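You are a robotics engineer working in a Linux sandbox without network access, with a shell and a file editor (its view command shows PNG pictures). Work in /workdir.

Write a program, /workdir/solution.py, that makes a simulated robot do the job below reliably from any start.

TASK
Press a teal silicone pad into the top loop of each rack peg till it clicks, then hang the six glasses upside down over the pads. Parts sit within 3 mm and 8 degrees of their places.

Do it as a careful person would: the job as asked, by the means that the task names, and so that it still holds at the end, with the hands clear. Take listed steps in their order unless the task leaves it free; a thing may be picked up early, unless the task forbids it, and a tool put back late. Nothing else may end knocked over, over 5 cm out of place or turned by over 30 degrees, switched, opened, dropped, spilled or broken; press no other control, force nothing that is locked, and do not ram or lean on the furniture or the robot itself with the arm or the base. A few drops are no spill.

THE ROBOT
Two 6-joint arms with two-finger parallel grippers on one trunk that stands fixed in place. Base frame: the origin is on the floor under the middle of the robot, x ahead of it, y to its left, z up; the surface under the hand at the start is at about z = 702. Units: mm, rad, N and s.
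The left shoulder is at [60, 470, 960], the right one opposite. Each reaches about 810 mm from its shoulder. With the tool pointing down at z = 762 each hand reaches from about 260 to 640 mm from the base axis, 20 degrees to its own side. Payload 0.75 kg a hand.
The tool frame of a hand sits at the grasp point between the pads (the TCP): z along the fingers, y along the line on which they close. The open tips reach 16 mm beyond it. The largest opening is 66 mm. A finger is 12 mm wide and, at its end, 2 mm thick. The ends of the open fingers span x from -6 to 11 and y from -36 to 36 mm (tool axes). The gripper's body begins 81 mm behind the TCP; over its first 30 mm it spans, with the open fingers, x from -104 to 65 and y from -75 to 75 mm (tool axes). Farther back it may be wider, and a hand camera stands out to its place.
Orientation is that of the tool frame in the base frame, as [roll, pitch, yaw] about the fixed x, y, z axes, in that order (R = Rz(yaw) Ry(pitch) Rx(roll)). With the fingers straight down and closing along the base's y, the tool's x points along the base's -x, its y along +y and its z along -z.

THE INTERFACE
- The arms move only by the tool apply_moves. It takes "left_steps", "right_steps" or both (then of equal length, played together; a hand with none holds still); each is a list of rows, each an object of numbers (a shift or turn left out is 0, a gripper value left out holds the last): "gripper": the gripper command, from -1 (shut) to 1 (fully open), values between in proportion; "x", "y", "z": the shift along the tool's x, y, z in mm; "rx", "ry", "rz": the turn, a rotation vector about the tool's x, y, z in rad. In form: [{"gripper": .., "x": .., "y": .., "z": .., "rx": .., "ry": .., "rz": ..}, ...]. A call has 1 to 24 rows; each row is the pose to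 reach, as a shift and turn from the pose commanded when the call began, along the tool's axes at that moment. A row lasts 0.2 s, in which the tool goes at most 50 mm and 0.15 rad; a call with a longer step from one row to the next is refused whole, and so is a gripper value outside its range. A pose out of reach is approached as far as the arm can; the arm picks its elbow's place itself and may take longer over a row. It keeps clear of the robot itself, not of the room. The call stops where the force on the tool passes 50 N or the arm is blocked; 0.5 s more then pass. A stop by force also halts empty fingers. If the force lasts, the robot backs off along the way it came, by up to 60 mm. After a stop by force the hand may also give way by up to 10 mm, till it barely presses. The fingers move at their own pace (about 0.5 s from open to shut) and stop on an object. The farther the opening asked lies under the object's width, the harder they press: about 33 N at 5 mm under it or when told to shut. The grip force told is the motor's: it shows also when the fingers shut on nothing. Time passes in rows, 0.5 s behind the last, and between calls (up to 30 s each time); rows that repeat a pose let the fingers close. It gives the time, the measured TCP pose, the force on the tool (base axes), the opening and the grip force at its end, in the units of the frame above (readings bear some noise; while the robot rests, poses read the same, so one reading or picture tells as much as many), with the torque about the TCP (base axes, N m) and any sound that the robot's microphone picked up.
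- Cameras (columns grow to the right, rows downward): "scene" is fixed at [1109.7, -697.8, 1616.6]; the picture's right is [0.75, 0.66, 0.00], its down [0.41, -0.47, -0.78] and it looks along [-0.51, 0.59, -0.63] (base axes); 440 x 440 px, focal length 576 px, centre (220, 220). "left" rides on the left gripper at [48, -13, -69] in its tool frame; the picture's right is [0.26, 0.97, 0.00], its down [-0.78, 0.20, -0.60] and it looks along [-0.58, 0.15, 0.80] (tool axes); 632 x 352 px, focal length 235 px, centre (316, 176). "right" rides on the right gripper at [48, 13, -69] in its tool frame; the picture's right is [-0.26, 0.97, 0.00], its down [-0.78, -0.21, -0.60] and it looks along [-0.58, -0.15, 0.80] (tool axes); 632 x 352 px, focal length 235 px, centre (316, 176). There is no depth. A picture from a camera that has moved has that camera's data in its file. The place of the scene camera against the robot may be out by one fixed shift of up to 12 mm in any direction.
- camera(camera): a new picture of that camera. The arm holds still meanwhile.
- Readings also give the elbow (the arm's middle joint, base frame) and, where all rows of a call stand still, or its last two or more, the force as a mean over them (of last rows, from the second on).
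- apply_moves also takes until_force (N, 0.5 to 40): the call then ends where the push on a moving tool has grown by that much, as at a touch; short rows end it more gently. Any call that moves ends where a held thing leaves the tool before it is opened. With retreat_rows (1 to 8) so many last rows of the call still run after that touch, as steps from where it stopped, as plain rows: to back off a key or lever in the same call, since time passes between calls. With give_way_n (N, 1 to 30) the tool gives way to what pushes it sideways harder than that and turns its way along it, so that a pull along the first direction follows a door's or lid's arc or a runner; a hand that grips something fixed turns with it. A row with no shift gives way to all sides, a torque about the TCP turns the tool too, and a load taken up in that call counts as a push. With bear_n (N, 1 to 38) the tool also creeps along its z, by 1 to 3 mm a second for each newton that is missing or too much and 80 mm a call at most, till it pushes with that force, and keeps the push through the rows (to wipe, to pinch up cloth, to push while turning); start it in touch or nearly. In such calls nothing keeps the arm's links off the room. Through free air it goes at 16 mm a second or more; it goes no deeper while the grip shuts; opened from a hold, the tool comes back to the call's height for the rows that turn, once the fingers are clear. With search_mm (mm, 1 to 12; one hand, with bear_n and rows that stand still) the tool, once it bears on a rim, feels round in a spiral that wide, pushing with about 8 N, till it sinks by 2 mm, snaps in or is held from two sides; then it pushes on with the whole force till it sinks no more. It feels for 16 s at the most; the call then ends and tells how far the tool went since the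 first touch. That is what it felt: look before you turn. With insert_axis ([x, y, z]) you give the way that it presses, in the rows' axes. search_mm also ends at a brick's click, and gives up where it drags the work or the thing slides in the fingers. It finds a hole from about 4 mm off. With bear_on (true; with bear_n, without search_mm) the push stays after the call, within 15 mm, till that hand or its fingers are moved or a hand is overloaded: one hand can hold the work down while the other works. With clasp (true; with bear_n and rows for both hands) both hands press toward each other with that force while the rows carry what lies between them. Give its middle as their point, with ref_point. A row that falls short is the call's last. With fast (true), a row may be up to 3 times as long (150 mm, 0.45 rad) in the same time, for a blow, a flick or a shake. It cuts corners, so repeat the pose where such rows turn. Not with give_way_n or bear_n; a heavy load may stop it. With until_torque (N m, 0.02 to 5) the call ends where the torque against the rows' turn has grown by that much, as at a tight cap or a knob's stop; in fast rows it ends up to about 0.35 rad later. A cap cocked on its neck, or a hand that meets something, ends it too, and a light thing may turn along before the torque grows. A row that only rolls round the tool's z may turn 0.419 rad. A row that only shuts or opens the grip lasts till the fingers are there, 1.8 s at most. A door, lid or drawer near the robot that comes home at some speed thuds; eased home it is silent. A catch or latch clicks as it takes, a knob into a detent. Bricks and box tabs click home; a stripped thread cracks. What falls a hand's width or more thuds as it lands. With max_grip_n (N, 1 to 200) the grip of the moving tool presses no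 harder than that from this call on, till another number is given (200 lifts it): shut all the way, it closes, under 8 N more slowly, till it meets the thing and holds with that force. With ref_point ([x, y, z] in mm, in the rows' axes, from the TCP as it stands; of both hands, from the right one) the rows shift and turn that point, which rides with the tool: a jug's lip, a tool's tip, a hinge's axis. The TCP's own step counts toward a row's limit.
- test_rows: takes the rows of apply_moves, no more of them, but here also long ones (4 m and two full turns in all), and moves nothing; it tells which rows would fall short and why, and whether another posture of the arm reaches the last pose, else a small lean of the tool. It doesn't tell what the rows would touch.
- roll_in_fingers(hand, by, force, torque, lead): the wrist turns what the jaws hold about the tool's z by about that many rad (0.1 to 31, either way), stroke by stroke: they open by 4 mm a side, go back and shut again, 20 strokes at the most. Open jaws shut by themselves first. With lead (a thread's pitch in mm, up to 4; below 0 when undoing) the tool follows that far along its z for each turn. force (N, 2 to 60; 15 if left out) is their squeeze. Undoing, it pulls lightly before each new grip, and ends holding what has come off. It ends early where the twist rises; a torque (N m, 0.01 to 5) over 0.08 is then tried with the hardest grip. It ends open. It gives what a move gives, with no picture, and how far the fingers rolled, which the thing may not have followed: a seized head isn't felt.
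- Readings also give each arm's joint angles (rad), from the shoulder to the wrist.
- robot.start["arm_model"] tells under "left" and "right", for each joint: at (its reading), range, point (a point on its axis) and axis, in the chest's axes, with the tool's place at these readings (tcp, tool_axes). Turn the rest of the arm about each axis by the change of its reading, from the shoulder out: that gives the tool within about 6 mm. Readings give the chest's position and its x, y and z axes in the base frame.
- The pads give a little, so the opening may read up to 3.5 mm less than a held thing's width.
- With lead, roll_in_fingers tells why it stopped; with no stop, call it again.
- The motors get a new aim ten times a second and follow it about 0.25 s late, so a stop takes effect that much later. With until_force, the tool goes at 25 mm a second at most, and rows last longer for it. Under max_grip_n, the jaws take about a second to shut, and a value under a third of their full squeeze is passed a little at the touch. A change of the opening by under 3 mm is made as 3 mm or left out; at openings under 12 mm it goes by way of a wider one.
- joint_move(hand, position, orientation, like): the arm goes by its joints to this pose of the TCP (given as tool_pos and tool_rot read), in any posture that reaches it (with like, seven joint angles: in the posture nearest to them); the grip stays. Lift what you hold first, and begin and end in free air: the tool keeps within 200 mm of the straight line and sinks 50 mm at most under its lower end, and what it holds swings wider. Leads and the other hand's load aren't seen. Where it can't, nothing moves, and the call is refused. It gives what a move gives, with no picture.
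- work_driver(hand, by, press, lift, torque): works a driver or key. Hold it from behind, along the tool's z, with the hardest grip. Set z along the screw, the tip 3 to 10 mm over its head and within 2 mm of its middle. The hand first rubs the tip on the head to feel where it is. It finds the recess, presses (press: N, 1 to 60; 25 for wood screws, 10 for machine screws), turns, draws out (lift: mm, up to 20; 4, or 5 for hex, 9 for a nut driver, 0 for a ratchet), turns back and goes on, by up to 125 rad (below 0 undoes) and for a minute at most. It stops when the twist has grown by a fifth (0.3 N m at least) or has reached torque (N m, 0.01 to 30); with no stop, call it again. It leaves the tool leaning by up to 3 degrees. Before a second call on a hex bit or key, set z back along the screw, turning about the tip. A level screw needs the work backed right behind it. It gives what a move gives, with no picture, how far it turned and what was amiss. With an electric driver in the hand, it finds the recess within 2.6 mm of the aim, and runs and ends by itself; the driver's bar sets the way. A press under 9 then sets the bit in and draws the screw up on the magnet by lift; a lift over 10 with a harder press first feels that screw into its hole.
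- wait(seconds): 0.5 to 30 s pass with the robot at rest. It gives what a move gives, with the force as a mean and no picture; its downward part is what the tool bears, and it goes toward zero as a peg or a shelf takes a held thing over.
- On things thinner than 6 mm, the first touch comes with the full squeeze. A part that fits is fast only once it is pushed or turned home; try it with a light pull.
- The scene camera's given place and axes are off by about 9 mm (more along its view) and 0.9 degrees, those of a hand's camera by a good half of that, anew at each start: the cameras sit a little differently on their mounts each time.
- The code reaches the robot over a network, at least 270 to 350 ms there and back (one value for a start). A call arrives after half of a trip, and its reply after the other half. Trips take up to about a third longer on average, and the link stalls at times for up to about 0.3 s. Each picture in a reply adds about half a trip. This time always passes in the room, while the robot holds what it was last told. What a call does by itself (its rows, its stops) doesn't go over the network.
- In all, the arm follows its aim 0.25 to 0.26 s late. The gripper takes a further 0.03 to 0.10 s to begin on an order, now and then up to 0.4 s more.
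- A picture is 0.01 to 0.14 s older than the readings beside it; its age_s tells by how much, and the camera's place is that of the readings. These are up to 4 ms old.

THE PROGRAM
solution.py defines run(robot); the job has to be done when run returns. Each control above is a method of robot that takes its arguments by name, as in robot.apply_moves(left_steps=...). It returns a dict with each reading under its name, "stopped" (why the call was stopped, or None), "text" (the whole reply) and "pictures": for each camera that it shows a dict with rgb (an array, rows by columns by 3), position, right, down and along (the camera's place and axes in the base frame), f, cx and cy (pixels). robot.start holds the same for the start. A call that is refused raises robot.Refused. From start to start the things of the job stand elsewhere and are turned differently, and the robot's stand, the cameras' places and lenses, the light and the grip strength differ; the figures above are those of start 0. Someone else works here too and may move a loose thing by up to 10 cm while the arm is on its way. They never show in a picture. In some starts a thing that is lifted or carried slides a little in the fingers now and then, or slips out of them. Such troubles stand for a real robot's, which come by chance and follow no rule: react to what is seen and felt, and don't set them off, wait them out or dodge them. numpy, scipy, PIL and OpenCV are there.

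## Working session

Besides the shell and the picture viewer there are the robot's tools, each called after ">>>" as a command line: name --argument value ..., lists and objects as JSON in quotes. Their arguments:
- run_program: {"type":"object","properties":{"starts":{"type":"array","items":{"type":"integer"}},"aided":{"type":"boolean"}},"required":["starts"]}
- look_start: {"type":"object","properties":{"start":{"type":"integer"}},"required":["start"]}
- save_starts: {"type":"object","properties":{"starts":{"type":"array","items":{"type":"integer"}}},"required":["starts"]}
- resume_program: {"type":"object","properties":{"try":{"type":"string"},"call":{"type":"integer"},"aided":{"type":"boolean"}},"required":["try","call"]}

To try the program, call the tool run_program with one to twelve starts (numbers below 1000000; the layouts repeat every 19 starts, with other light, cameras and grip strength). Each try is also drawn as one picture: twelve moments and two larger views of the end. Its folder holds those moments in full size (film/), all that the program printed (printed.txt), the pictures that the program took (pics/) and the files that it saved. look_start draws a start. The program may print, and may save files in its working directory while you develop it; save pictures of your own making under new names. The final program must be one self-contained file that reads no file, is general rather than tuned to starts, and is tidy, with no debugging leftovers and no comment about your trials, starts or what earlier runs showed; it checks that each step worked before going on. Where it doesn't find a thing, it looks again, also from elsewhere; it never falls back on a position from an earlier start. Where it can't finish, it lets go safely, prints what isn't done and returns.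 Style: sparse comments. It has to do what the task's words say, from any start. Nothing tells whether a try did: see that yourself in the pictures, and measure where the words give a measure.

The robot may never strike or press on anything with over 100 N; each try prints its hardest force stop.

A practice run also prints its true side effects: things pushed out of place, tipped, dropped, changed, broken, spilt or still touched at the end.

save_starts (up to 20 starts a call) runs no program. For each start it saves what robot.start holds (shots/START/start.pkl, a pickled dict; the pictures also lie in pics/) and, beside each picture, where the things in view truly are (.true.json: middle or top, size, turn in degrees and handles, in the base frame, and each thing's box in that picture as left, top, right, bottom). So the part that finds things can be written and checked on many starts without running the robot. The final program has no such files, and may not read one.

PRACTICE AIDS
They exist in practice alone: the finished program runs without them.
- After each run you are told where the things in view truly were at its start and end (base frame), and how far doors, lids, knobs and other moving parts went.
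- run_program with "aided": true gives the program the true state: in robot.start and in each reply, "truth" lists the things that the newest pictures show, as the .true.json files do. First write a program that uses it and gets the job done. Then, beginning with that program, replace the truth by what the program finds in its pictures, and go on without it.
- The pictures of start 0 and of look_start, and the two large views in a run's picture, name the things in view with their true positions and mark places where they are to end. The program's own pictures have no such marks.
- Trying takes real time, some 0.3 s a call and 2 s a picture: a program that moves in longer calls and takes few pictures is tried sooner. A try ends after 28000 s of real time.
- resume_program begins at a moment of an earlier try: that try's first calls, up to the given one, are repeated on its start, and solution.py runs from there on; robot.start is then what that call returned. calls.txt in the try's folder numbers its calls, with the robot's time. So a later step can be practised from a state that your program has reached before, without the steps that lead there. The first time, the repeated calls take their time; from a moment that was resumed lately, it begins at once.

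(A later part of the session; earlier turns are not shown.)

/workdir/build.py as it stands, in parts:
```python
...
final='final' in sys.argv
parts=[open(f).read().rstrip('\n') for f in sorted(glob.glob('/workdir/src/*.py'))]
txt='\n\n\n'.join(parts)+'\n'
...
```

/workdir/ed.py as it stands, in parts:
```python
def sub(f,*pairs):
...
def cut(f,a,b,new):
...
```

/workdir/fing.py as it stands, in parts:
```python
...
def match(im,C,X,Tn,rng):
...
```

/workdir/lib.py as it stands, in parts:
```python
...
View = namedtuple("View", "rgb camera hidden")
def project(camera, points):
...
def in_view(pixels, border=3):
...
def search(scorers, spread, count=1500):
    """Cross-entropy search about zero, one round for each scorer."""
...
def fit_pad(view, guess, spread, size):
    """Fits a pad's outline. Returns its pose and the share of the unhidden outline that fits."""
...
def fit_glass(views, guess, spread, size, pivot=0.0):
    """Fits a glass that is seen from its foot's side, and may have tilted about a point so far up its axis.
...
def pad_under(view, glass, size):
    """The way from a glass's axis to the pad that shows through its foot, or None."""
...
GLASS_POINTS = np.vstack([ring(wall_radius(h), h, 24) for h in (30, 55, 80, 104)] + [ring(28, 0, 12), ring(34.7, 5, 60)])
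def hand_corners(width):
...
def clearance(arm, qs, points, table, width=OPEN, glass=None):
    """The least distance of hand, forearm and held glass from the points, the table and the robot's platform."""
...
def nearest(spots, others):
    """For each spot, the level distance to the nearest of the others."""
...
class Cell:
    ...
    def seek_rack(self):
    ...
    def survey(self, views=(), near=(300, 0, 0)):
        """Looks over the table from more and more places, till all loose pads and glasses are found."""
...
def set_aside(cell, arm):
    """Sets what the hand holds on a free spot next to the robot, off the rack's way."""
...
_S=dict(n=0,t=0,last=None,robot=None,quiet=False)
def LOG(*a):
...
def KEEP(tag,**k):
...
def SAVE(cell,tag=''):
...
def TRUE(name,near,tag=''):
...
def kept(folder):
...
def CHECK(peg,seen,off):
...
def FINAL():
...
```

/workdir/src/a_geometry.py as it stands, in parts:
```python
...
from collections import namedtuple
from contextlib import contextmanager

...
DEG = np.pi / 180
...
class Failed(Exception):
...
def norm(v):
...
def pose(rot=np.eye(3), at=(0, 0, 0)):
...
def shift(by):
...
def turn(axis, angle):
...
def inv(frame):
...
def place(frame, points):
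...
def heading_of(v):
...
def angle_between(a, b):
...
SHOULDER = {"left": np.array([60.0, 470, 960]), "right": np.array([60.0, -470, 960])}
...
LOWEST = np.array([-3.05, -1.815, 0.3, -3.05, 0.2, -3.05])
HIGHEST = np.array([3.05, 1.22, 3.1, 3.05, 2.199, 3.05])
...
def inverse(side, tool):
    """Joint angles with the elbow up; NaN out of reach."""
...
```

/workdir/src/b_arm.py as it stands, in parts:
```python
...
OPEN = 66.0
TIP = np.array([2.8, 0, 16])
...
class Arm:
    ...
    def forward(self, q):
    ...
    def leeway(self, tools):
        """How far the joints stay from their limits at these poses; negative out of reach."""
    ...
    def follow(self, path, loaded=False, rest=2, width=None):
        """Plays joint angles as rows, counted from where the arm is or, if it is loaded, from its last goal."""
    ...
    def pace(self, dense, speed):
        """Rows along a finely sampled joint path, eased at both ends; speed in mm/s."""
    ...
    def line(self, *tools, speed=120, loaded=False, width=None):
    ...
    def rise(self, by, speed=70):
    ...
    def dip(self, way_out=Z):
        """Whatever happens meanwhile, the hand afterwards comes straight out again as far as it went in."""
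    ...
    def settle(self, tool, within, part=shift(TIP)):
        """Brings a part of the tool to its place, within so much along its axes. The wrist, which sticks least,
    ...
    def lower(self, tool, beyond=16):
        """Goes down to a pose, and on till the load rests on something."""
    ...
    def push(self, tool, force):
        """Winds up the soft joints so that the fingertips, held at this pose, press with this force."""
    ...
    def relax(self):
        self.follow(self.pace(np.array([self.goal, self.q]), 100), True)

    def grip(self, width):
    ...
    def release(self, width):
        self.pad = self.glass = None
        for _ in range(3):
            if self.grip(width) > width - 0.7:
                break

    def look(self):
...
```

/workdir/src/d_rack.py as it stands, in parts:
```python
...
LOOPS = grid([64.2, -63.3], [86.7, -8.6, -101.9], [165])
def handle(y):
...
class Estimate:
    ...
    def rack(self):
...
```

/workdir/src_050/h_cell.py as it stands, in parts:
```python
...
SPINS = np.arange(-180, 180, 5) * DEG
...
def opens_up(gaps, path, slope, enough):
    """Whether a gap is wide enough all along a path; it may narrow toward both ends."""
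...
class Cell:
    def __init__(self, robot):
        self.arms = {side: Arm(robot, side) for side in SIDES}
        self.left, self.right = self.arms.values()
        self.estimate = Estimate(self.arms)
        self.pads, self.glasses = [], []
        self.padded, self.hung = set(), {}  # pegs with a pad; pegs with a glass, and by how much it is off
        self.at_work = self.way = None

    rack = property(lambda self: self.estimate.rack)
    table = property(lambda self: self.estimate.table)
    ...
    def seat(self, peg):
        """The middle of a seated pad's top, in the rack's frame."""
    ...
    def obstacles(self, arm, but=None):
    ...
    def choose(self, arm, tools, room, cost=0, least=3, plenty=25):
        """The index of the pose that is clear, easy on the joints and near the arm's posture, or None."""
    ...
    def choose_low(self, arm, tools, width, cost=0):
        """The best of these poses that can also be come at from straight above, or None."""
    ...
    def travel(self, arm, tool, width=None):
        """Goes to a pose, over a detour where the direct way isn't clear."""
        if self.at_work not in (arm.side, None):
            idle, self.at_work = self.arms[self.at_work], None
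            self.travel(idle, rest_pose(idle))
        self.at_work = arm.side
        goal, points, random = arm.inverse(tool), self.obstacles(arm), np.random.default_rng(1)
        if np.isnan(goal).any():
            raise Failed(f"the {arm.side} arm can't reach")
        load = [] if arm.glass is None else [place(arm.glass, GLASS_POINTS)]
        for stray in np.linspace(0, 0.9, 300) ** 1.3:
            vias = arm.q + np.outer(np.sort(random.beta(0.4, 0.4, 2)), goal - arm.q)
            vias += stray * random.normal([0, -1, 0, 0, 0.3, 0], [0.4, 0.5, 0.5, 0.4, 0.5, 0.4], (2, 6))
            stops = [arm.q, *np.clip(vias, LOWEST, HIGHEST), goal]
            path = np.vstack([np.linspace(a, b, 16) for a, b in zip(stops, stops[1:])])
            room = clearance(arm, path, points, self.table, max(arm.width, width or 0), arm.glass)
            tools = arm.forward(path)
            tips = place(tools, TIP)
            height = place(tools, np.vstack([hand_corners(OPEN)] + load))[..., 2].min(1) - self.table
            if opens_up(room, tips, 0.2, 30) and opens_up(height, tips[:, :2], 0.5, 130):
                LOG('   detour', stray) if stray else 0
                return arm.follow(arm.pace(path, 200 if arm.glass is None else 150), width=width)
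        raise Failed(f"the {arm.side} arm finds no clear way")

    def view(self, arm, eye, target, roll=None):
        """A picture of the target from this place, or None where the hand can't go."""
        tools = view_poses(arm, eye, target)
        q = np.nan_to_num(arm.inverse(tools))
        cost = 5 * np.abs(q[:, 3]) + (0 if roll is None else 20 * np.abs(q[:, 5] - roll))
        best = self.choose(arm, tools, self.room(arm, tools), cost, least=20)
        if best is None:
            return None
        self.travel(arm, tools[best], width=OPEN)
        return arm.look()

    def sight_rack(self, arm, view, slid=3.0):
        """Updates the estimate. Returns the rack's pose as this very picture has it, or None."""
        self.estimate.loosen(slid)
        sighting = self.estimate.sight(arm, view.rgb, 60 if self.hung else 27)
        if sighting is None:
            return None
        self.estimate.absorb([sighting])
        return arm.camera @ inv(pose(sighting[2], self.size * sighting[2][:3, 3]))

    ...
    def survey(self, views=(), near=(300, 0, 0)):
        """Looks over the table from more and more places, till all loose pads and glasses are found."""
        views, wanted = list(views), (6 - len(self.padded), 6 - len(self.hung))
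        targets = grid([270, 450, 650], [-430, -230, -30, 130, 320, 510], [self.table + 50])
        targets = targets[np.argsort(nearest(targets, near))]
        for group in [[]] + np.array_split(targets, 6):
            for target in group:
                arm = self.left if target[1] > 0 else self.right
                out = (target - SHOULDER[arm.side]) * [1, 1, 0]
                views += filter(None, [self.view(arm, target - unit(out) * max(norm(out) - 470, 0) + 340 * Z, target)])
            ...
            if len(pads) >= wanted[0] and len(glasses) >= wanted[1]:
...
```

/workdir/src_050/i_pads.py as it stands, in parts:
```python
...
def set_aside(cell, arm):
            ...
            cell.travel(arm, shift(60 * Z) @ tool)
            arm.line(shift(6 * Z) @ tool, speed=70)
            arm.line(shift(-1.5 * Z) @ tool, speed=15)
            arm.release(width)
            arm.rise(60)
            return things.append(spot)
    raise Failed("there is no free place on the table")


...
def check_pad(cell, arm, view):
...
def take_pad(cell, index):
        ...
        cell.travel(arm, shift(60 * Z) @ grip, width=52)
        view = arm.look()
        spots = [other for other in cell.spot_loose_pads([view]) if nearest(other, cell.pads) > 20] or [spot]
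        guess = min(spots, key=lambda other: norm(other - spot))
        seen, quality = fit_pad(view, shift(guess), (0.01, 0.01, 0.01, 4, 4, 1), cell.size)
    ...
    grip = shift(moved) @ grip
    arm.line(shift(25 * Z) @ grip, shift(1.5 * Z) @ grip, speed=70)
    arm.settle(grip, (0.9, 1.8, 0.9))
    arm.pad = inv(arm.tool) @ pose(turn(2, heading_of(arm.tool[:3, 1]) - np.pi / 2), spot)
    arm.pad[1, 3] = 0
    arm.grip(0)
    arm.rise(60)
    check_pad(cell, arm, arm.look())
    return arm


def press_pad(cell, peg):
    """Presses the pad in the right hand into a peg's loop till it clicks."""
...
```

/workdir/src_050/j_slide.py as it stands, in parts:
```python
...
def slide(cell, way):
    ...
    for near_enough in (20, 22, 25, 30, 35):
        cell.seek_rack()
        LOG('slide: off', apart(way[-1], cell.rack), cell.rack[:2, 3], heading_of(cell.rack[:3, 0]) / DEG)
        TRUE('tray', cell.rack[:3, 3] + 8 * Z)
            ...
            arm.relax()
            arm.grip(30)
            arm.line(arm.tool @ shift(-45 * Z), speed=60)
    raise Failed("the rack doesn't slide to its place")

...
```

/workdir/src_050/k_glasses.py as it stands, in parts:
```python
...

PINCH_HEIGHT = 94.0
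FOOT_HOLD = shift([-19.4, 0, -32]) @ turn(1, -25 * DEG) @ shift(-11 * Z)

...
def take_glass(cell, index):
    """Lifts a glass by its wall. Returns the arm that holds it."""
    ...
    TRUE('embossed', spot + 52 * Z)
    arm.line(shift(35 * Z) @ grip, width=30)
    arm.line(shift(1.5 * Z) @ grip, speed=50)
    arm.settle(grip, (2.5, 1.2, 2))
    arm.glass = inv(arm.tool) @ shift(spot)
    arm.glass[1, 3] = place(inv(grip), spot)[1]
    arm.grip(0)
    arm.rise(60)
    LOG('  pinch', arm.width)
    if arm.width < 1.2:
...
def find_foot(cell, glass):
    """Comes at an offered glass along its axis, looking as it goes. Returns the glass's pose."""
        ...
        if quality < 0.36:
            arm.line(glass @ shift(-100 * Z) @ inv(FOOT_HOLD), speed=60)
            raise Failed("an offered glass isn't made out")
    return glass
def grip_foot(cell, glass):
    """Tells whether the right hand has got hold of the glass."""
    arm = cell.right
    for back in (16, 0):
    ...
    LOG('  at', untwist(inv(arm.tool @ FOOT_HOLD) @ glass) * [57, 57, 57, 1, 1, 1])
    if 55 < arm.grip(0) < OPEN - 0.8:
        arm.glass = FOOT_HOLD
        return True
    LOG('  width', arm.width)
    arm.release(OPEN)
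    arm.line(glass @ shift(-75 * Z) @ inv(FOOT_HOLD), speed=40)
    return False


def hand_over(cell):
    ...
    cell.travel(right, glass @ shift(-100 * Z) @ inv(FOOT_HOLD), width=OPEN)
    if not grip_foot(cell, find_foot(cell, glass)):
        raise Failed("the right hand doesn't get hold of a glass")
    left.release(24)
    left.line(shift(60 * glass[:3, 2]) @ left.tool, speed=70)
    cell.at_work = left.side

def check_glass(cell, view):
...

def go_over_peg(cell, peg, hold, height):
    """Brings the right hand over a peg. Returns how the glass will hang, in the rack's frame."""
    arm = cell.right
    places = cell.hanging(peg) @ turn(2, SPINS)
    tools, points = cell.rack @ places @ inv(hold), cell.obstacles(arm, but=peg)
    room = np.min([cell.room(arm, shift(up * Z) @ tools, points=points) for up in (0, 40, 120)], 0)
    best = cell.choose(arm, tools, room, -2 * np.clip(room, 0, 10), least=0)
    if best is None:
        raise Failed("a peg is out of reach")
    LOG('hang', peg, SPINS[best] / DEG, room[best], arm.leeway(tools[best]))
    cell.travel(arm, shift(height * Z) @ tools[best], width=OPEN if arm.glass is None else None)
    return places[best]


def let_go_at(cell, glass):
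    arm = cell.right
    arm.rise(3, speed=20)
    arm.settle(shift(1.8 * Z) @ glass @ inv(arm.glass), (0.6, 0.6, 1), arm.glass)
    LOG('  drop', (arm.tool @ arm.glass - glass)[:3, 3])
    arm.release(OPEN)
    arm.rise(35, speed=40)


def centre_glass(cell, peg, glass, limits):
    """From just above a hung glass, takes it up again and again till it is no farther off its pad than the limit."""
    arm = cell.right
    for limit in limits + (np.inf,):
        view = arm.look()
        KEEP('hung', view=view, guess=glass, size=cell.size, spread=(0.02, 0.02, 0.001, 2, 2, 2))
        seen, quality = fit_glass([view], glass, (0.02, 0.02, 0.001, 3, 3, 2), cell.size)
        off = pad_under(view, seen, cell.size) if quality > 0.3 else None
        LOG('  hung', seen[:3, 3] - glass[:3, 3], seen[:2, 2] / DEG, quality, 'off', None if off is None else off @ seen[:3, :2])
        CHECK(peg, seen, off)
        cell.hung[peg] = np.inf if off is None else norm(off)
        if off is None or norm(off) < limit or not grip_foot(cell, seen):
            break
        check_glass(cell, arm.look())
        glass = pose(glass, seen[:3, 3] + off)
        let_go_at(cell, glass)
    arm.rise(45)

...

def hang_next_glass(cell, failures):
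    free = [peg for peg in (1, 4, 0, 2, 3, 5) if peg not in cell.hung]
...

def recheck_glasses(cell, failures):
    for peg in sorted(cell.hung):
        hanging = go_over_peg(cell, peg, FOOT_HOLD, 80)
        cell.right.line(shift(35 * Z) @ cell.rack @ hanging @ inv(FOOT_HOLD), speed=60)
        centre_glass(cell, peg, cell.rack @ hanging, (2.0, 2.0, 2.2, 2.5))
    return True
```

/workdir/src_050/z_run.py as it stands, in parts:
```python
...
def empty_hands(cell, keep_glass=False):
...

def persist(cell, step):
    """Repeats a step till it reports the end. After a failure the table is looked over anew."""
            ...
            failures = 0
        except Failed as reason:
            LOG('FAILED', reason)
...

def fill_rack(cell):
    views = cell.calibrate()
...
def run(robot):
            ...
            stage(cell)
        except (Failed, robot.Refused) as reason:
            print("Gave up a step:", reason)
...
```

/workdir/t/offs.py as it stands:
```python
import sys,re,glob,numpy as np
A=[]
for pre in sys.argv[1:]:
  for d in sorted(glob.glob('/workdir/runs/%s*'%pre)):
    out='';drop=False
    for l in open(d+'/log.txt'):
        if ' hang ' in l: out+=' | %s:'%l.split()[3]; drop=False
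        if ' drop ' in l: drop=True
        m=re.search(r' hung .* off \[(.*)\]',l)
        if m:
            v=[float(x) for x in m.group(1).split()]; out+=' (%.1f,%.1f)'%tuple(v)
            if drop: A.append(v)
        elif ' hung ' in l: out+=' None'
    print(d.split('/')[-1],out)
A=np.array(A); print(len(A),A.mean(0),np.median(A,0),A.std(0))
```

```bash
cd /workdir && cat > /tmp/p.py <<'E'
import sys; sys.path.insert(0,'/workdir')
from ed import *
cut('src/h_cell.py',"        goal, points, random = arm.inverse(tool)","    def view(self",'''        ends, points, random = np.array([arm.tool, tool]), self.obstacles(arm), np.random.default_rng(1)
        goal, width = arm.inverse(tool), width if arm.pad is None and arm.glass is None else None
        if np.isnan(goal).any():
            raise Failed(f"the {arm.side} arm can't reach")
        outline = np.vstack([hand_corners(OPEN)] + ([] if arm.glass is None else [place(arm.glass, GLASS_POINTS)]))
        for effort in np.linspace(0, 1, 300):
            level = ends[:, 2, 3].min() + random.uniform(0, 400 * effort ** 0.2)
            vias = arm.inverse(shift(np.outer(np.maximum(level - ends[:, 2, 3], 0), Z)) @ ends)
            vias = np.where(np.isnan(vias), [arm.q, goal], vias)
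            vias += effort * random.random() * random.normal([0, -0.4, 0, 0, 0, 0], 0.5, (2, 6))
            stops = [arm.q, *np.clip(vias, LOWEST, HIGHEST), goal]
            path = np.vstack([np.linspace(a, b, 16) for a, b in zip(stops, stops[1:])])
            room = clearance(arm, path, points, self.table, max(arm.width, width or 0), arm.glass)
            tools = arm.forward(path)
            tips, height = place(tools, TIP), place(tools, outline)[..., 2].min(1) - self.table
            if opens_up(room, tips, 0.2, max(30 - 43 * effort, 9)) and opens_up(height, tips[:, :2], 0.5, 130):
                LOG('   detour', effort) if effort > 0.3 else 0
                return arm.follow(arm.pace(path, 200 if arm.glass is None else 150), width=width)
        raise Failed(f"the {arm.side} arm finds no clear way")

''')
sub('src/h_cell.py',("""        views, wanted = list(views), (6 - len(self.padded), 6 - len(self.hung))
""","""        views, wanted = list(views), (6 - len(self.padded), 6 - len(self.hung) - (self.right.glass is not None))
"""),("""        self.at_work = self.way = None
""","""        self.at_work = self.way = None
        self.drift = np.array([0.8, 0.2, 0])  # what makes up for a glass's shift as the fingers let go of it
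"""))
sub('src/i_pads.py',("""            arm.line(shift(6 * Z) @ tool, speed=70)
            arm.line(shift(-1.5 * Z) @ tool, speed=15)
            arm.release(width)
            arm.rise(60)
""","""            with arm.dip():
                arm.line(shift(6 * Z) @ tool, speed=70)
                arm.line(shift(-1.5 * Z) @ tool, speed=15)
                arm.release(width)
"""),
("""    arm.line(shift(25 * Z) @ grip, shift(1.5 * Z) @ grip, speed=70)
    arm.settle(grip, (0.9, 1.8, 0.9))
    arm.pad = inv(arm.tool) @ pose(turn(2, heading_of(arm.tool[:3, 1]) - np.pi / 2), spot)
    arm.pad[1, 3] = 0
    arm.grip(0)
    arm.rise(60)
""","""    with arm.dip():
        arm.line(shift(25 * Z) @ grip, shift(1.5 * Z) @ grip, speed=70)
        arm.settle(grip, (0.9, 1.8, 0.9))
        view = arm.look()
        seen, quality = fit_pad(view, shift(spot), (0.002, 0.002, 0.002, 1.5, 1.5, 1), cell.size)
        LOG('  between', seen[:3, 3] - spot, quality)
        KEEP('between', view=view, seen=seen, size=cell.size)
        if quality < 0.5 or norm(seen[:3, 3] - spot) > 5:
            raise Failed("a pad has moved")
        arm.pad = inv(arm.tool) @ pose(turn(2, heading_of(arm.tool[:3, 1]) - np.pi / 2), seen[:3, 3])
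        arm.pad[1, 3] = 0
        arm.grip(0)
        LOG('  gripped', arm.width)
"""))
cut('src/i_pads.py',"def press_pad(","    view = arm.look()\n    cell.sight_rack(arm, view)\n    seen",'''def click_in(cell, seated):
    """One go at pressing the pad in the right hand into this pose on the rack. Tells whether it clicked."""
    arm = cell.right
    arm.line(shift(14 * Z) @ cell.rack @ seated @ inv(arm.pad), speed=60)
    view = arm.look()
    check_pad(cell, arm, view)
    tool = cell.sight_rack(arm, view) @ seated @ inv(arm.pad)
    KEEP('press', view=view, rack=tool @ arm.pad @ inv(seated), size=cell.size)
    arm.settle(shift(9.5 * Z) @ tool, (0.6, 0.6, 1.5))
    arm.heard = ""
    arm.line(shift(3 * Z) @ tool, speed=12, loaded=True)
    for force in (5, 12, 19, 26, 33, 39):
        if "snap" not in arm.heard:
            arm.push(tool, -force * Z)
            LOG('   push', force, (place(arm.tool, TIP) - place(tool, TIP)), arm.force, arm.width)
    arm.push(arm.tool, -2 * Z)
    return "snap" in arm.heard


def press_pad(cell, peg):
    """Presses the pad in the right hand into a peg's loop till it clicks."""
    arm = cell.right
    tool = cell.choose_low(arm, cell.rack @ shift(cell.seat(peg)) @ turn(2, SPINS) @ inv(arm.pad), 46)
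    if tool is None:
        raise Failed("a peg is out of reach")
    seated = inv(cell.rack) @ tool @ arm.pad
    LOG('press', peg)
    cell.travel(arm, shift(60 * Z) @ tool)
    with arm.dip():
        if not any(click_in(cell, seated @ shift(nudge * X)) for nudge in (0, 0, 1.5, -1.5)):
            raise Failed("a pad doesn't click in")
        arm.release(46)
''')
sub('src/h_cell.py',('''Returns the rack's pose as this very picture has it, or None."""''','''Returns the rack's pose, as this very picture has it if it shows enough."""'''),
("""        if sighting is None:
            return None
""","""        if sighting is None:
            return self.rack
"""))
sub('src/k_glasses.py',("""    arm.line(shift(35 * Z) @ grip, width=30)
    arm.line(shift(1.5 * Z) @ grip, speed=50)
    arm.settle(grip, (2.5, 1.2, 2))
    arm.glass = inv(arm.tool) @ shift(spot)
    arm.glass[1, 3] = place(inv(grip), spot)[1]
    arm.grip(0)
    arm.rise(60)
""","""    with arm.dip():
        arm.line(shift(35 * Z) @ grip, width=30)
        arm.line(shift(1.5 * Z) @ grip, speed=50)
        arm.settle(grip, (2.5, 1.2, 2))
        KEEP('rim', view=arm.look(), guess=shift(spot), size=cell.size, table=cell.table)
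        arm.glass = inv(arm.tool) @ shift(spot)
        arm.glass[1, 3] = place(inv(grip), spot)[1]
        arm.grip(0)
"""),
("""            arm.line(glass @ shift(-100 * Z) @ inv(FOOT_HOLD), speed=60)
""",""),
('''    """Tells whether the right hand has got hold of the glass."""
''',''),
("""    if 55 < arm.grip(0) < OPEN - 0.8:
        arm.glass = FOOT_HOLD
        return True
    LOG('  width', arm.width)
    arm.release(OPEN)
    arm.line(glass @ shift(-75 * Z) @ inv(FOOT_HOLD), speed=40)
    return False
""","""    if not 55 < arm.grip(0) < OPEN - 0.8:
        LOG('  width', arm.width)
        arm.release(OPEN)
        raise Failed("the right hand doesn't get hold of a glass")
    arm.glass = FOOT_HOLD
"""),
("""    if not grip_foot(cell, find_foot(cell, glass)):
        raise Failed("the right hand doesn't get hold of a glass")
    left.release(24)
    left.line(shift(60 * glass[:3, 2]) @ left.tool, speed=70)
""","""    with right.dip(-glass[:3, 2]):
        grip_foot(cell, find_foot(cell, glass))
        left.release(24)
"""))
cut('src/k_glasses.py',"def go_over_peg(","def hang_next_glass(",'''def go_over_peg(cell, peg, hold, height):
    """Brings the right hand over a peg, a little outward, where the fingertips can pass the rack's handle.
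    Returns how the glass will hang, in the rack's frame."""
    arm, (x, y, _) = cell.right, LOOPS[peg]
    places = cell.hanging(peg) @ turn(2, np.pi * (x > 0) + SPINS / 4)
    tools = cell.rack @ places @ inv(hold)
    room = cell.room(arm, tools, points=cell.obstacles(arm, but=peg))
    best = cell.choose(arm, tools, room, 8 * np.abs(SPINS / 4) - 5 * np.clip(room, -3, 12), least=-3)
    if best is None:
        raise Failed("a peg is out of reach")
    LOG('hang', peg, SPINS[best] / 4 / DEG, room[best], arm.leeway(tools[best]))
    cell.travel(arm, cell.rack @ shift([7 * np.sign(x), 0.035 * y, height]) @ places[best] @ inv(hold), OPEN)
    return places[best]


def let_go_at(cell, peg, glass):
    arm = cell.right
    arm.rise(3, speed=20)
    arm.settle(shift(1.8 * Z) @ glass @ shift(cell.drift) @ inv(arm.glass), (0.6, 0.6, 1), arm.glass)
    LOG('  drop', (inv(glass) @ arm.tool @ arm.glass)[:3, 3], cell.drift[:2])
    cell.hung[peg] = np.inf
    arm.release(OPEN)
    arm.rise(35, speed=40)


def centre_glass(cell, peg, glass, limits):
    """From just above a hung glass, takes it up again and again till it is no farther off its pad than the limit."""
    arm = cell.right
    for limit in limits + (np.inf,):
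        view = arm.look()
        KEEP('hung', view=view, guess=glass, size=cell.size, spread=(0.02, 0.02, 0.001, 2, 2, 2))
        seen, quality = fit_glass([view], glass, (0.02, 0.02, 0.001, 3, 3, 2), cell.size)
        off = pad_under(view, seen, cell.size) if quality > 0.3 else None
        LOG('  hung', seen[:3, 3] - glass[:3, 3], seen[:2, 2] / DEG, quality, 'off', None if off is None else off @ seen[:3, :2])
        CHECK(peg, seen, off)
        if off is None:
            raise Failed("a hung glass isn't made out")
        if np.isinf(cell.hung[peg]):
            cell.drift = np.clip(cell.drift + 0.5 * np.clip(off @ seen[:3, :3], -3, 3), -3, 3)
        cell.hung[peg] = norm(off)
        if norm(off) < limit:
            break
        grip_foot(cell, seen)
        check_glass(cell, arm.look())
        glass = pose(glass, seen[:3, 3] + off)
        let_go_at(cell, peg, glass)


def hang_glass(cell, peg):
    """Hangs the glass in the right hand over a pad."""
    arm = cell.right
    hanging = go_over_peg(cell, peg, arm.glass, 120)
    view = arm.look()
    check_glass(cell, view)
    goal = cell.sight_rack(arm, view) @ hanging
    with arm.dip():
        arm.line(shift(-78 * Z) @ arm.tool, shift(12 * Z) @ goal @ inv(arm.glass), speed=70)
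        arm.lower(goal @ inv(arm.glass))
        LOG('  down', (arm.tool @ arm.glass)[:3, 3] - goal[:3, 3], (arm.forward(arm.goal) @ arm.glass)[2, 3] - goal[2, 3], arm.force)
        view = arm.look()
        glass = check_glass(cell, view)
        off = pad_under(view, glass, cell.size)
        LOG('  off', off)
        arm.relax()
        if off is None or abs(glass[2, 3] - goal[2, 3]) > 10:
            raise Failed("a glass doesn't come to rest on its pad")
        goal = pose(goal, glass[:3, 3] + off)
        let_go_at(cell, peg, goal)
        centre_glass(cell, peg, goal, (1.5, 1.5, 1.7, 1.9, 2.1))


''')
cut('src/k_glasses.py',"def recheck_glasses(",None,'''def recheck_glasses(cell, failures):
    for peg in list(cell.hung):
        hanging = go_over_peg(cell, peg, FOOT_HOLD, 120)
        with cell.right.dip():
            cell.right.rise(-82)
            centre_glass(cell, peg, cell.rack @ hanging, (2.1, 2.0, 2.2, 2.5))
    return True
''')
E
python /tmp/p.py && python build.py && sed -n '/^def centre_glass/,$p' src/k_glasses.py | head -5
```

```text
def centre_glass(cell, peg, glass, limits):
    """From just above a hung glass, takes it up again and again till it is no farther off its pad than the limit."""
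    arm = cell.right
    for limit in limits + (np.inf,):
        view = arm.look()
```

```bash
cd /workdir && cat > t/o16.py <<'E'
import sys; sys.path.insert(0,'/workdir')
from lib import *
import lib; lib._S['quiet']=True
rnd=np.random.default_rng(0)
for d in ('048_start1','048_start2','050_start4','050_start9','050_start13'):
    K=kept('/workdir/runs/'+d); out=[]
    for k in [k for k in K if k['tag']=='hung'][::2]:
        v=View(*k['view']); ref,q=fit_glass([v],k['guess'],(0.02,0.02,0.001,3,3,2),k['size']); a=rnd.uniform(0,7)
        g=ref@shift([13*np.cos(a),13*np.sin(a),0])
        s1,q1=fit_glass([v],g,(0.02,0.02,0.001,3,3,2),k['size'])
        s2,q2=fit_glass([v],g,(0.005,0.005,0.001,9,9,1),k['size'])
        s3,q3=fit_glass([v],s2,(0.02,0.02,0.001,2,2,2),k['size'])
        out.append('%.2f: %.0f/%.2f %.0f/%.2f %.1f/%.2f'%(q,norm((s1-ref)[:2,3]),q1,norm((s2-ref)[:2,3]),q2,norm((s3-ref)[:2,3]),q3))
    print(d,' | '.join(out))
    # bare pegs
    out=[]
    for k in [k for k in K if k['tag']=='sight']:
        cam=pose(k['camera'],k['camera'][:3,3])
        for p in range(6):
            g=shift(LOOPS[p]+23*Z)@turn(0,np.pi)
            if k['n']<330 and norm(cam[:3,3]-g[:3,3])<125 and in_view(project(cam,g[:3,3]),40):
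                v=View(k['rgb'],cam,None); s2,q2=fit_glass([v],g,(0.005,0.005,0.001,9,9,1),1); out.append(round(fit_glass([v],s2,(0.02,0.02,0.001,2,2,2),1)[1],2))
    print('   bare',np.array(out))
E
python t/o16.py
```

```text
048_start1 0.53: 3/0.38 0/0.50 0.0/0.53 | 0.62: 0/0.54 0/0.60 0.0/0.63 | 0.54: 6/0.35 0/0.53 0.1/0.54 | 0.53: 6/0.32 0/0.50 0.0/0.53 | 0.57: 5/0.34 0/0.52 0.0/0.57 | 0.53: 8/0.31 0/0.48 0.1/0.53 | 0.58: 4/0.31 0/0.57 0.0/0.59 | 0.58: 4/0.36 0/0.55 0.1/0.58 | 0.57: 4/0.38 0/0.56 0.0/0.57 | 0.55: 7/0.35 0/0.51 0.1/0.56
   bare []
048_start2 0.56: 6/0.33 0/0.55 0.1/0.56 | 0.59: 6/0.34 0/0.57 0.2/0.59 | 0.60: 5/0.34 0/0.58 0.1/0.60 | 0.55: 5/0.36 0/0.56 0.2/0.56 | 0.57: 2/0.31 0/0.56 0.2/0.58 | 0.53: 4/0.43 0/0.53 0.0/0.53 | 0.58: 6/0.34 0/0.54 0.0/0.58 | 0.61: 8/0.44 0/0.61 0.0/0.62
   bare []
050_start4 0.58: 4/0.35 0/0.56 0.0/0.58 | 0.58: 3/0.31 0/0.57 0.1/0.58 | 0.54: 6/0.42 0/0.53 0.2/0.55 | 0.52: 6/0.37 0/0.50 0.1/0.52 | 0.56: 3/0.34 0/0.53 0.1/0.57 | 0.56: 2/0.36 0/0.55 0.0/0.56 | 0.56: 3/0.36 0/0.54 0.0/0.56 | 0.53: 5/0.37 0/0.53 0.1/0.54 | 0.55: 7/0.28 0/0.52 0.2/0.56 | 0.57: 4/0.42 0/0.53 0.0/0.57
   bare [0.18 0.18 0.14 0.19 0.14 0.1  0.09 0.12 0.22 0.14 0.15 0.17 0.26]
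050_start9 0.53: 0/0.46 0/0.51 0.0/0.53 | 0.49: 4/0.36 0/0.48 0.0/0.49 | 0.51: 1/0.37 0/0.48 0.1/0.51 | 0.52: 7/0.32 0/0.51 0.1/0.52 | 0.55: 6/0.34 0/0.51 0.0/0.55 | 0.53: 3/0.44 0/0.50 0.0/0.53
   bare [0.14 0.12 0.2  0.15 0.18 0.13 0.14 0.18 0.15 0.22]
050_start13 0.52: 4/0.39 0/0.50 0.1/0.52 | 0.58: 4/0.39 0/0.56 0.0/0.58 | 0.50: 6/0.33 0/0.49 0.0/0.50 | 0.52: 2/0.30 0/0.49 0.0/0.52
   bare [0.15 0.12 0.18 0.13 0.13 0.24 0.23 0.19]
```

```bash
cd /workdir && cat > /tmp/p.py <<'E'
import sys; sys.path.insert(0,'/workdir')
from ed import *
sub('src/a_geometry.py',("import contextmanager","import contextmanager, suppress"))
sub('src/b_arm.py',("""        self.follow(self.pace(np.array([self.goal, self.q]), 100), True)
""","""        with suppress(Failed):
            self.follow(self.pace(np.array([self.goal, self.q]), 100), True)
"""),("""            if self.grip(width) > width - 0.7:
                break
""","""            with suppress(Failed):
                if self.grip(width) > width - 0.7:
                    break
"""))
sub('src/j_slide.py',("            arm.grip(30)\n","            arm.release(30)\n"))
sub('src/k_glasses.py',("""        seen, quality = fit_glass([view], glass, (0.02, 0.02, 0.001, 3, 3, 2), cell.size)
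        off = pad_under(view, seen, cell.size) if quality > 0.3 else None
""","""        seen, _ = fit_glass([view], glass, (0.005, 0.005, 0.001, 9, 9, 1), cell.size)
        seen, quality = fit_glass([view], seen, (0.02, 0.02, 0.001, 2, 2, 2), cell.size)
        off = pad_under(view, seen, cell.size) if quality > 0.35 else None
"""),
("""        if off is None:
            raise Failed("a hung glass isn't made out")
        if np.isinf(cell.hung[peg]):
""","""        if off is None and peg in cell.hung:
            raise Failed("a hung glass isn't made out")
        if off is None:
            break
        if cell.hung.get(peg) == np.inf:
"""),
("""        grip_foot(cell, seen)
        check_glass""","""        grip_foot(cell, seen)
        del cell.hung[peg]
        check_glass"""),
('"""From just above a hung glass, takes it up again and again till it is no farther off its pad than the limit."""',
 '"""From just above a peg, takes its glass up again and again till it is no farther off its pad than the limit."""'),
("PINCH_HEIGHT = 94.0\n","PEG_ORDER = (1, 4, 0, 2, 3, 5)\nPINCH_HEIGHT = 94.0\n"))
cut('src/k_glasses.py',"def hang_next_glass(",None,'''def inspect_peg(cell, peg):
    """Centres the glass on a peg if need be. Tells whether there is one."""
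    hanging = go_over_peg(cell, peg, FOOT_HOLD, 120)
    with cell.right.dip():
        cell.right.rise(-82)
        centre_glass(cell, peg, cell.rack @ hanging, (2.1, 2.0, 2.2, 2.5))
    return peg in cell.hung


def hang_next_glass(cell, failures):
    free = [peg for peg in PEG_ORDER if peg not in cell.hung]
    if not free:
        return all(inspect_peg(cell, peg) for peg in PEG_ORDER)
    if cell.right.glass is None:
        if failures and inspect_peg(cell, free[0]):  # a glass that slipped may have fallen onto its peg
            return False
        if not cell.glasses:
            raise Failed("a glass wasn't found")
        arm = take_glass(cell, np.argsort(nearest(cell.glasses, SHOULDER["left"]))[failures % len(cell.glasses)])
        if angle_between(arm.tool[:3, 2], -Z) > 24 * DEG:
            set_aside(cell, arm)
            return False
        hand_over(cell)
    hang_glass(cell, free[0])
    return False
''')
cut('src/z_run.py',"def persist(","def fill_rack(",'''def recover(cell):
    near = cell.arms[cell.at_work or "right"].tool[:3, 3]
    empty_hands(cell, keep_glass=True)
    cell.seek_rack()
    cell.survey(near=near)


def persist(cell, step):
    """Repeats a step till it reports the end. After a failure the table is looked over anew."""
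    failures = 0
    for _ in range(40):
        SAVE(cell, step.__name__)
        try:
            if failures:
                with suppress(Failed):
                    recover(cell)
            if step(cell, failures):
                return
            failures = 0
        except Failed as reason:
            LOG('FAILED', reason)
            failures += 1
            if failures > 6:
                raise
    raise Failed("the work doesn't come to an end")


''')
sub('src/z_run.py',("except (Failed, robot.Refused) as","except Failed as"),("""                with suppress(Failed):
                    recover(cell)
""","""                recover(cell)
"""),("""    cell.seek_rack()
    cell.survey(near""","""    with suppress(Failed):
        cell.seek_rack()
    cell.survey(near"""))
E
python /tmp/p.py && python build.py && python t/o14.py | tail -4
```

```text
15 p p p p p p 0 0 0 0 30 15 0 961
16 p p p p p p 0 0 0 0 0 15 G 1023
17 G p p p p p 0 0 15 15 15 15 G 1086
18 G p p p p p p 0 0 0 15 15 15 1149
```

>>> run_program --starts '[13,4,6]' --aided true

```text
start 13: the program crashed; ended at 195 s after 85 calls; force stops 0; side effects: none; picture: runs/054_start13/film.png
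truly, at the start (base frame, mm): embossed glass middle [332.0, 488.0, 757.0], turned -32.0 degrees; embossed glass middle [673.0, 448.0, 757.0], turned -94.0 degrees; embossed glass middle [351.0, 362.0, 757.0], turned -69.0 degrees; embossed glass middle [348.0, 231.0, 757.0], turned -150.0 degrees; embossed glass middle [572.0, 375.0, 757.0], turned 95.0 degrees; embossed glass middle [683.0, 254.0, 757.0], turned -83.0 degrees; silicone pad middle [514.0, -230.0, 714.0], turned 104.0 degrees; silicone pad middle [573.0, -60.0, 714.0], turned -149.0 degrees; silicone pad middle [375.0, -251.0, 714.0], turned 134.0 degrees; silicone pad middle [396.0, 32.0, 714.0], turned 84.0 degrees; silicone pad middle [432.0, -67.0, 714.0], turned 12.0 degrees; silicone pad middle [516.0, -118.0, 714.0], turned 171.0 degrees; glass rack middle [536.0, 110.0, 818.0], turned -79.0 degrees; drip tray middle [536.0, 110.0, 713.0], turned -79.0 degrees; folded paper middle [574.0, -187.0, 711.0], its own corners [[564.0, -125.0, 719.0], [577.0, -251.0, 706.0], [584.0, -250.0, 706.0], [570.0, -124.0, 719.0]], 100% lying open; tea box flap middle [572.0, -287.0, 784.0], turned to 143.0 degrees (shut 0.0, open 160.0)
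truly, at the end (base frame, mm): embossed glass middle [332.0, 488.0, 757.0], turned -32.0 degrees; embossed glass middle [673.0, 448.0, 757.0], turned -94.0 degrees; embossed glass middle [351.0, 362.0, 757.0], turned -69.0 degrees; embossed glass middle [348.0, 231.0, 757.0], turned -150.0 degrees; embossed glass middle [572.0, 375.0, 757.0], turned 95.0 degrees; embossed glass middle [683.0, 254.0, 757.0], turned -83.0 degrees; silicone pad middle [514.0, -230.0, 714.0], turned 104.0 degrees; silicone pad middle [573.0, -60.0, 714.0], turned -149.0 degrees; silicone pad middle [375.0, -251.0, 714.0], turned 134.0 degrees; silicone pad middle [396.0, 32.0, 714.0], turned 84.0 degrees; silicone pad middle [432.0, -67.0, 714.0], turned 12.0 degrees; silicone pad middle [516.0, -118.0, 714.0], turned 171.0 degrees; glass rack middle [536.0, 110.0, 818.0], turned -79.0 degrees; drip tray middle [536.0, 110.0, 713.0], turned -79.0 degrees; tea box flap middle [572.0, -287.0, 784.0], turned to 143.0 degrees (shut 0.0, open 160.0); crisp box middle [537.0, -438.0, 729.0], turned -100.0 degrees
truly, parts that move: tea box flap turns from 0 (shut) to 160 (open) degrees: 143 at the start, 143 to 143 on the way, 143 at the end
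Traceback (most recent call last):
  File "solution.py", line 1671, in run
    def run(robot): _run(Spy(robot))
                    ~~~~^^^^^^^^^^^^
  File "solution.py", line 1603, in run
    stage(cell)
    ~~~~~^^^^^^
  File "solution.py", line 1590, in fill_rack
    for step in (clear_way, bring_rack, fit_next_pad, hang_next_glass, recheck_glasses):
                                                                       ^^^^^^^^^^^^^^^
NameError: name 'recheck_glasses' is not defined. Did you mean: 'check_glass'?

start 4: the program crashed; ended at 190 s after 85 calls; force stops 0; side effects: none; picture: runs/054_start4/film.png
truly, at the start (base frame, mm): embossed glass middle [339.0, 394.0, 750.0], turned -60.0 degrees; embossed glass middle [605.0, 467.0, 750.0], turned 13.0 degrees; embossed glass middle [403.0, 272.0, 750.0], turned 17.0 degrees; embossed glass middle [528.0, 153.0, 750.0], turned 37.0 degrees; embossed glass middle [530.0, 330.0, 750.0], turned 91.0 degrees; embossed glass middle [618.0, 228.0, 750.0], turned 114.0 degrees; silicone pad middle [541.0, -408.0, 706.0], turned 120.0 degrees; silicone pad middle [449.0, -84.0, 706.0], turned -94.0 degrees; silicone pad middle [425.0, -298.0, 706.0], turned -165.0 degrees; silicone pad middle [454.0, -168.0, 706.0], turned 59.0 degrees; silicone pad middle [658.0, -192.0, 706.0], turned -17.0 degrees; silicone pad middle [582.0, -270.0, 706.0], turned -53.0 degrees; glass rack middle [594.0, -22.0, 812.0], turned -74.0 degrees; drip tray middle [594.0, -22.0, 705.0], turned -74.0 degrees
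truly, at the end (base frame, mm): embossed glass middle [339.0, 394.0, 750.0], turned -60.0 degrees; embossed glass middle [605.0, 467.0, 750.0], turned 13.0 degrees; embossed glass middle [403.0, 272.0, 750.0], turned 17.0 degrees; embossed glass middle [528.0, 153.0, 750.0], turned 37.0 degrees; embossed glass middle [530.0, 330.0, 750.0], turned 91.0 degrees; embossed glass middle [618.0, 228.0, 750.0], turned 114.0 degrees; silicone pad middle [541.0, -408.0, 706.0], turned 120.0 degrees; silicone pad middle [449.0, -84.0, 706.0], turned -94.0 degrees; silicone pad middle [425.0, -298.0, 706.0], turned -165.0 degrees; silicone pad middle [454.0, -168.0, 706.0], turned 59.0 degrees; silicone pad middle [658.0, -192.0, 706.0], turned -17.0 degrees; silicone pad middle [582.0, -270.0, 706.0], turned -53.0 degrees; hair tie packet middle [704.0, 539.0, 706.0]
truly, parts that move: bottle flip cap turns from 0 (shut) to 150 (open) degrees: 138.2 at the start, 138.2 to 138.2 on the way, 138.2 at the end
Traceback (most recent call last):
  File "solution.py", line 1671, in run
    def run(robot): _run(Spy(robot))
                    ~~~~^^^^^^^^^^^^
  File "solution.py", line 1603, in run
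    stage(cell)
    ~~~~~^^^^^^
  File "solution.py", line 1590, in fill_rack
    for step in (clear_way, bring_rack, fit_next_pad, hang_next_glass, recheck_glasses):
                                                                       ^^^^^^^^^^^^^^^
NameError: name 'recheck_glasses' is not defined. Did you mean: 'check_glass'?

start 6: the program crashed; ended at 191 s after 85 calls; force stops 0; side effects: none; picture: runs/054_start6/film.png
truly, at the start (base frame, mm): embossed glass middle [402.0, 429.0, 760.0], turned -114.0 degrees; embossed glass middle [506.0, 563.0, 760.0], turned -70.0 degrees; embossed glass middle [433.0, 274.0, 760.0], turned 77.0 degrees; embossed glass middle [570.0, 280.0, 760.0], turned 38.0 degrees; embossed glass middle [591.0, 423.0, 760.0], turned 63.0 degrees; embossed glass middle [763.0, 237.0, 760.0], turned 87.0 degrees; silicone pad middle [488.0, -210.0, 716.0], turned -108.0 degrees; silicone pad middle [448.0, 93.0, 716.0], turned 14.0 degrees; silicone pad middle [393.0, -197.0, 716.0], turned 87.0 degrees; silicone pad middle [583.0, -144.0, 716.0], turned 146.0 degrees; silicone pad middle [457.0, -7.0, 716.0], turned 178.0 degrees; silicone pad middle [553.0, -226.0, 716.0], turned -79.0 degrees; glass rack middle [609.0, 81.0, 823.0], turned -80.0 degrees; drip tray middle [609.0, 81.0, 716.0], turned -80.0 degrees
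truly, at the end (base frame, mm): embossed glass middle [402.0, 429.0, 760.0], turned -114.0 degrees; embossed glass middle [506.0, 563.0, 760.0], turned -70.0 degrees; embossed glass middle [433.0, 274.0, 760.0], turned 77.0 degrees; embossed glass middle [570.0, 280.0, 760.0], turned 38.0 degrees; embossed glass middle [591.0, 423.0, 760.0], turned 63.0 degrees; embossed glass middle [763.0, 237.0, 760.0], turned 87.0 degrees; silicone pad middle [488.0, -210.0, 716.0], turned -108.0 degrees; silicone pad middle [448.0, 93.0, 716.0], turned 14.0 degrees; silicone pad middle [393.0, -197.0, 716.0], turned 87.0 degrees; silicone pad middle [583.0, -144.0, 716.0], turned 146.0 degrees; silicone pad middle [457.0, -7.0, 716.0], turned 178.0 degrees; silicone pad middle [553.0, -226.0, 716.0], turned -79.0 degrees; glass rack middle [609.0, 81.0, 823.0], turned -80.0 degrees; drip tray middle [609.0, 81.0, 716.0], turned -80.0 degrees; tea box flap middle [652.0, -368.0, 785.0], turned to 144.7 degrees (shut 0.0, open 160.0); crisp box middle [592.0, -467.0, 730.0], turned -101.0 degrees
truly, parts that move: tea box flap turns from 0 (shut) to 160 (open) degrees: 144.7 at the start, 144.7 to 144.7 on the way, 144.7 at the end
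Traceback (most recent call last):
  File "solution.py", line 1671, in run
    def run(robot): _run(Spy(robot))
                    ~~~~^^^^^^^^^^^^
  File "solution.py", line 1603, in run
    stage(cell)
    ~~~~~^^^^^^
  File "solution.py", line 1590, in fill_rack
    for step in (clear_way, bring_rack, fit_next_pad, hang_next_glass, recheck_glasses):
                                                                       ^^^^^^^^^^^^^^^
NameError: name 'recheck_glasses' is not defined. Did you mean: 'check_glass'?
```

```bash
cd /workdir; ./F 054; python t/offs.py 054
```

```text
== 054_start13
== 054_start4
== 054_start6
054_start13 
054_start4 
054_start6 
0 nan nan nan/workdir/t/offs.py:15: RuntimeWarning: Mean of empty slice.
  A=np.array(A); print(len(A),A.mean(0),np.median(A,0),A.std(0))
numpy/_core/_methods.py:144: RuntimeWarning: invalid value encountered in scalar divide
  ret = ret.dtype.type(ret / rcount)
numpy/_core/fromnumeric.py:3860: RuntimeWarning: Mean of empty slice.
  return _methods._mean(a, axis=axis, dtype=dtype,
numpy/_core/_methods.py:222: RuntimeWarning: Degrees of freedom <= 0 for slice
  ret = _var(a, axis=axis, dtype=dtype, out=out, ddof=ddof,
numpy/_core/_methods.py:180: RuntimeWarning: invalid value encountered in divide
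  arrmean = um.true_divide(arrmean, div, out=arrmean,
numpy/_core/_methods.py:214: RuntimeWarning: invalid value encountered in scalar divide
  ret = ret.dtype.type(ret / rcount)
```

```bash
cd /workdir && sed -i 's/, hang_next_glass, recheck_glasses)/, hang_next_glass)/' src/z_run.py && cat >> build.py <<'E'
import ast,builtins,dis,types
code=compile(txt,'s','exec'); G={}; exec(code,G)
def walk(c):
    for i in dis.get_instructions(c):
        if i.opname=='LOAD_GLOBAL' and i.argval not in G and not hasattr(builtins,i.argval): print('UNDEFINED',i.argval,'in',c.co_name)
    for k in c.co_consts:
        if isinstance(k,types.CodeType): walk(k)
walk(code)
src=''.join(l for l in '\n'.join(parts).splitlines(True) if not re.match(r'\s*(LOG|KEEP|TRUE|SAVE|CHECK|FINAL)\(',l))
for n in set(re.findall(r'def (\w+)',src))|set(re.findall(r'\b[A-Z][A-Z_]+\b',src)):
    if len(re.findall(r'\b%s\b'%n,src))<2 and n!='run' and 'cv2.'+n not in src: print('UNUSED',n)
attrs=set(re.findall(r'\b(?:cell|arm|self|left|right|estimate)\.(\w+)',src))
for a in attrs:
    if not re.search(r'def %s\b|self\.%s\b[^\n(]*=|    %s = '%(a,a,a),src): print('ATTR?',a)
E
python build.py
```

```text
(no output)
```

>>> run_program --starts '[13,4,6]' --aided true

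```text
start 13: the program ran to its end; ended at 1939 s after 908 calls; force stops 0; side effects: peg pad on the floor; picture: runs/055_start13/film.png
truly, at the start (base frame, mm): embossed glass middle [332.0, 488.0, 757.0], turned -32.0 degrees; embossed glass middle [673.0, 448.0, 757.0], turned -94.0 degrees; embossed glass middle [351.0, 362.0, 757.0], turned -69.0 degrees; embossed glass middle [348.0, 231.0, 757.0], turned -150.0 degrees; embossed glass middle [572.0, 375.0, 757.0], turned 95.0 degrees; embossed glass middle [683.0, 254.0, 757.0], turned -83.0 degrees; silicone pad middle [514.0, -230.0, 714.0], turned 104.0 degrees; silicone pad middle [573.0, -60.0, 714.0], turned -149.0 degrees; silicone pad middle [375.0, -251.0, 714.0], turned 134.0 degrees; silicone pad middle [396.0, 32.0, 714.0], turned 84.0 degrees; silicone pad middle [432.0, -67.0, 714.0], turned 12.0 degrees; silicone pad middle [516.0, -118.0, 714.0], turned 171.0 degrees; glass rack middle [536.0, 110.0, 818.0], turned -79.0 degrees; drip tray middle [536.0, 110.0, 713.0], turned -79.0 degrees; folded paper middle [574.0, -187.0, 711.0], its own corners [[564.0, -125.0, 719.0], [577.0, -251.0, 706.0], [584.0, -250.0, 706.0], [570.0, -124.0, 719.0]], 100% lying open; tea box flap middle [572.0, -287.0, 784.0], turned to 143.0 degrees (shut 0.0, open 160.0)
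truly, at the end (base frame, mm): embossed glass middle [332.0, 488.0, 757.0], turned -32.0 degrees; embossed glass middle [673.0, 448.0, 757.0], turned -94.0 degrees; embossed glass middle [351.0, 362.0, 757.0], turned -69.0 degrees; embossed glass middle [348.0, 231.0, 757.0], turned -150.0 degrees; embossed glass middle [572.0, 375.0, 757.0], turned 95.0 degrees; embossed glass middle [683.0, 254.0, 757.0], turned -83.0 degrees; silicone pad middle [186.0, 21.0, 714.0], turned 140.0 degrees; silicone pad middle [447.0, 179.0, 872.0], turned 25.0 degrees; silicone pad middle [591.0, 119.0, 872.0], turned 107.0 degrees; silicone pad middle [568.0, 209.0, 872.0], turned 50.0 degrees; silicone pad middle [613.0, 31.0, 872.0], turned -130.0 degrees; tea box flap middle [574.0, -290.0, 780.0], turned to 143.0 degrees (shut 0.0, open 160.0); crisp box middle [537.0, -438.0, 729.0], turned -100.0 degrees
truly, parts that move: tea box flap turns from 0 (shut) to 160 (open) degrees: 143 at the start, 143 to 143 on the way, 143 at the end; bottle flip cap turns from 0 (shut) to 150 (open) degrees: 131 at the start, 131 to 131 on the way, 131 at the end
Gave up a step: a pad lies where no hand can get at it
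Not done: 2 pads aren't in
Not done: 6 glasses aren't hung

start 4: the program ran to its end; ended at 2548 s after 1208 calls; force stops 0; side effects: none; picture: runs/055_start4/film.png
truly, at the start (base frame, mm): embossed glass middle [339.0, 394.0, 750.0], turned -60.0 degrees; embossed glass middle [605.0, 467.0, 750.0], turned 13.0 degrees; embossed glass middle [403.0, 272.0, 750.0], turned 17.0 degrees; embossed glass middle [528.0, 153.0, 750.0], turned 37.0 degrees; embossed glass middle [530.0, 330.0, 750.0], turned 91.0 degrees; embossed glass middle [618.0, 228.0, 750.0], turned 114.0 degrees; silicone pad middle [541.0, -408.0, 706.0], turned 120.0 degrees; silicone pad middle [449.0, -84.0, 706.0], turned -94.0 degrees; silicone pad middle [425.0, -298.0, 706.0], turned -165.0 degrees; silicone pad middle [454.0, -168.0, 706.0], turned 59.0 degrees; silicone pad middle [658.0, -192.0, 706.0], turned -17.0 degrees; silicone pad middle [582.0, -270.0, 706.0], turned -53.0 degrees; glass rack middle [594.0, -22.0, 812.0], turned -74.0 degrees; drip tray middle [594.0, -22.0, 705.0], turned -74.0 degrees
truly, at the end (base frame, mm): embossed glass middle [673.0, -49.0, 833.0], turned -84.0 degrees; embossed glass middle [703.0, -136.0, 833.0], turned 57.0 degrees; embossed glass middle [553.0, -87.0, 833.0], turned -26.0 degrees; embossed glass middle [523.0, 0.0, 833.0], turned 24.0 degrees; embossed glass middle [645.0, 38.0, 833.0], turned 81.0 degrees; embossed glass middle [582.0, -173.0, 833.0], turned -5.0 degrees
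truly, parts that move: bottle flip cap turns from 0 (shut) to 150 (open) degrees: 138.2 at the start, 138.2 to 138.2 on the way, 138.2 at the end; tea box flap turns from 0 (shut) to 160 (open) degrees: 136.7 at the start, 136.7 to 136.7 on the way, 136.7 at the end
Gave up a step: the rack doesn't slide to its place
Not done: the rack isn't back in its place

start 6: the program ran to its end; ended at 1668 s after 761 calls; force stops 0; side effects: none; picture: runs/055_start6/film.png
truly, at the start (base frame, mm): embossed glass middle [402.0, 429.0, 760.0], turned -114.0 degrees; embossed glass middle [506.0, 563.0, 760.0], turned -70.0 degrees; embossed glass middle [433.0, 274.0, 760.0], turned 77.0 degrees; embossed glass middle [570.0, 280.0, 760.0], turned 38.0 degrees; embossed glass middle [591.0, 423.0, 760.0], turned 63.0 degrees; embossed glass middle [763.0, 237.0, 760.0], turned 87.0 degrees; silicone pad middle [488.0, -210.0, 716.0], turned -108.0 degrees; silicone pad middle [448.0, 93.0, 716.0], turned 14.0 degrees; silicone pad middle [393.0, -197.0, 716.0], turned 87.0 degrees; silicone pad middle [583.0, -144.0, 716.0], turned 146.0 degrees; silicone pad middle [457.0, -7.0, 716.0], turned 178.0 degrees; silicone pad middle [553.0, -226.0, 716.0], turned -79.0 degrees; glass rack middle [609.0, 81.0, 823.0], turned -80.0 degrees; drip tray middle [609.0, 81.0, 716.0], turned -80.0 degrees
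truly, at the end (base frame, mm): embossed glass middle [647.0, 62.0, 843.0], turned -27.0 degrees; embossed glass middle [641.0, 158.0, 843.0], turned -87.0 degrees; embossed glass middle [519.0, 57.0, 843.0], turned -85.0 degrees; embossed glass middle [514.0, 151.0, 843.0], turned 170.0 degrees; embossed glass middle [649.0, -30.0, 843.0], turned -179.0 degrees; embossed glass middle [523.0, -36.0, 843.0], turned 151.0 degrees; tea box flap middle [652.0, -368.0, 785.0], turned to 144.7 degrees (shut 0.0, open 160.0); crisp box middle [592.0, -467.0, 730.0], turned -101.0 degrees
truly, parts that move: tea box flap turns from 0 (shut) to 160 (open) degrees: 144.7 at the start, 144.7 to 144.7 on the way, 144.7 at the end; left table drawer slides from 0 (shut) to 440 (open) mm: 78.6 at the start, 78.6 to 78.6 on the way, 78.6 at the end
Gave up a step: the rack's handle is out of reach
Not done: the rack isn't back in its place
```

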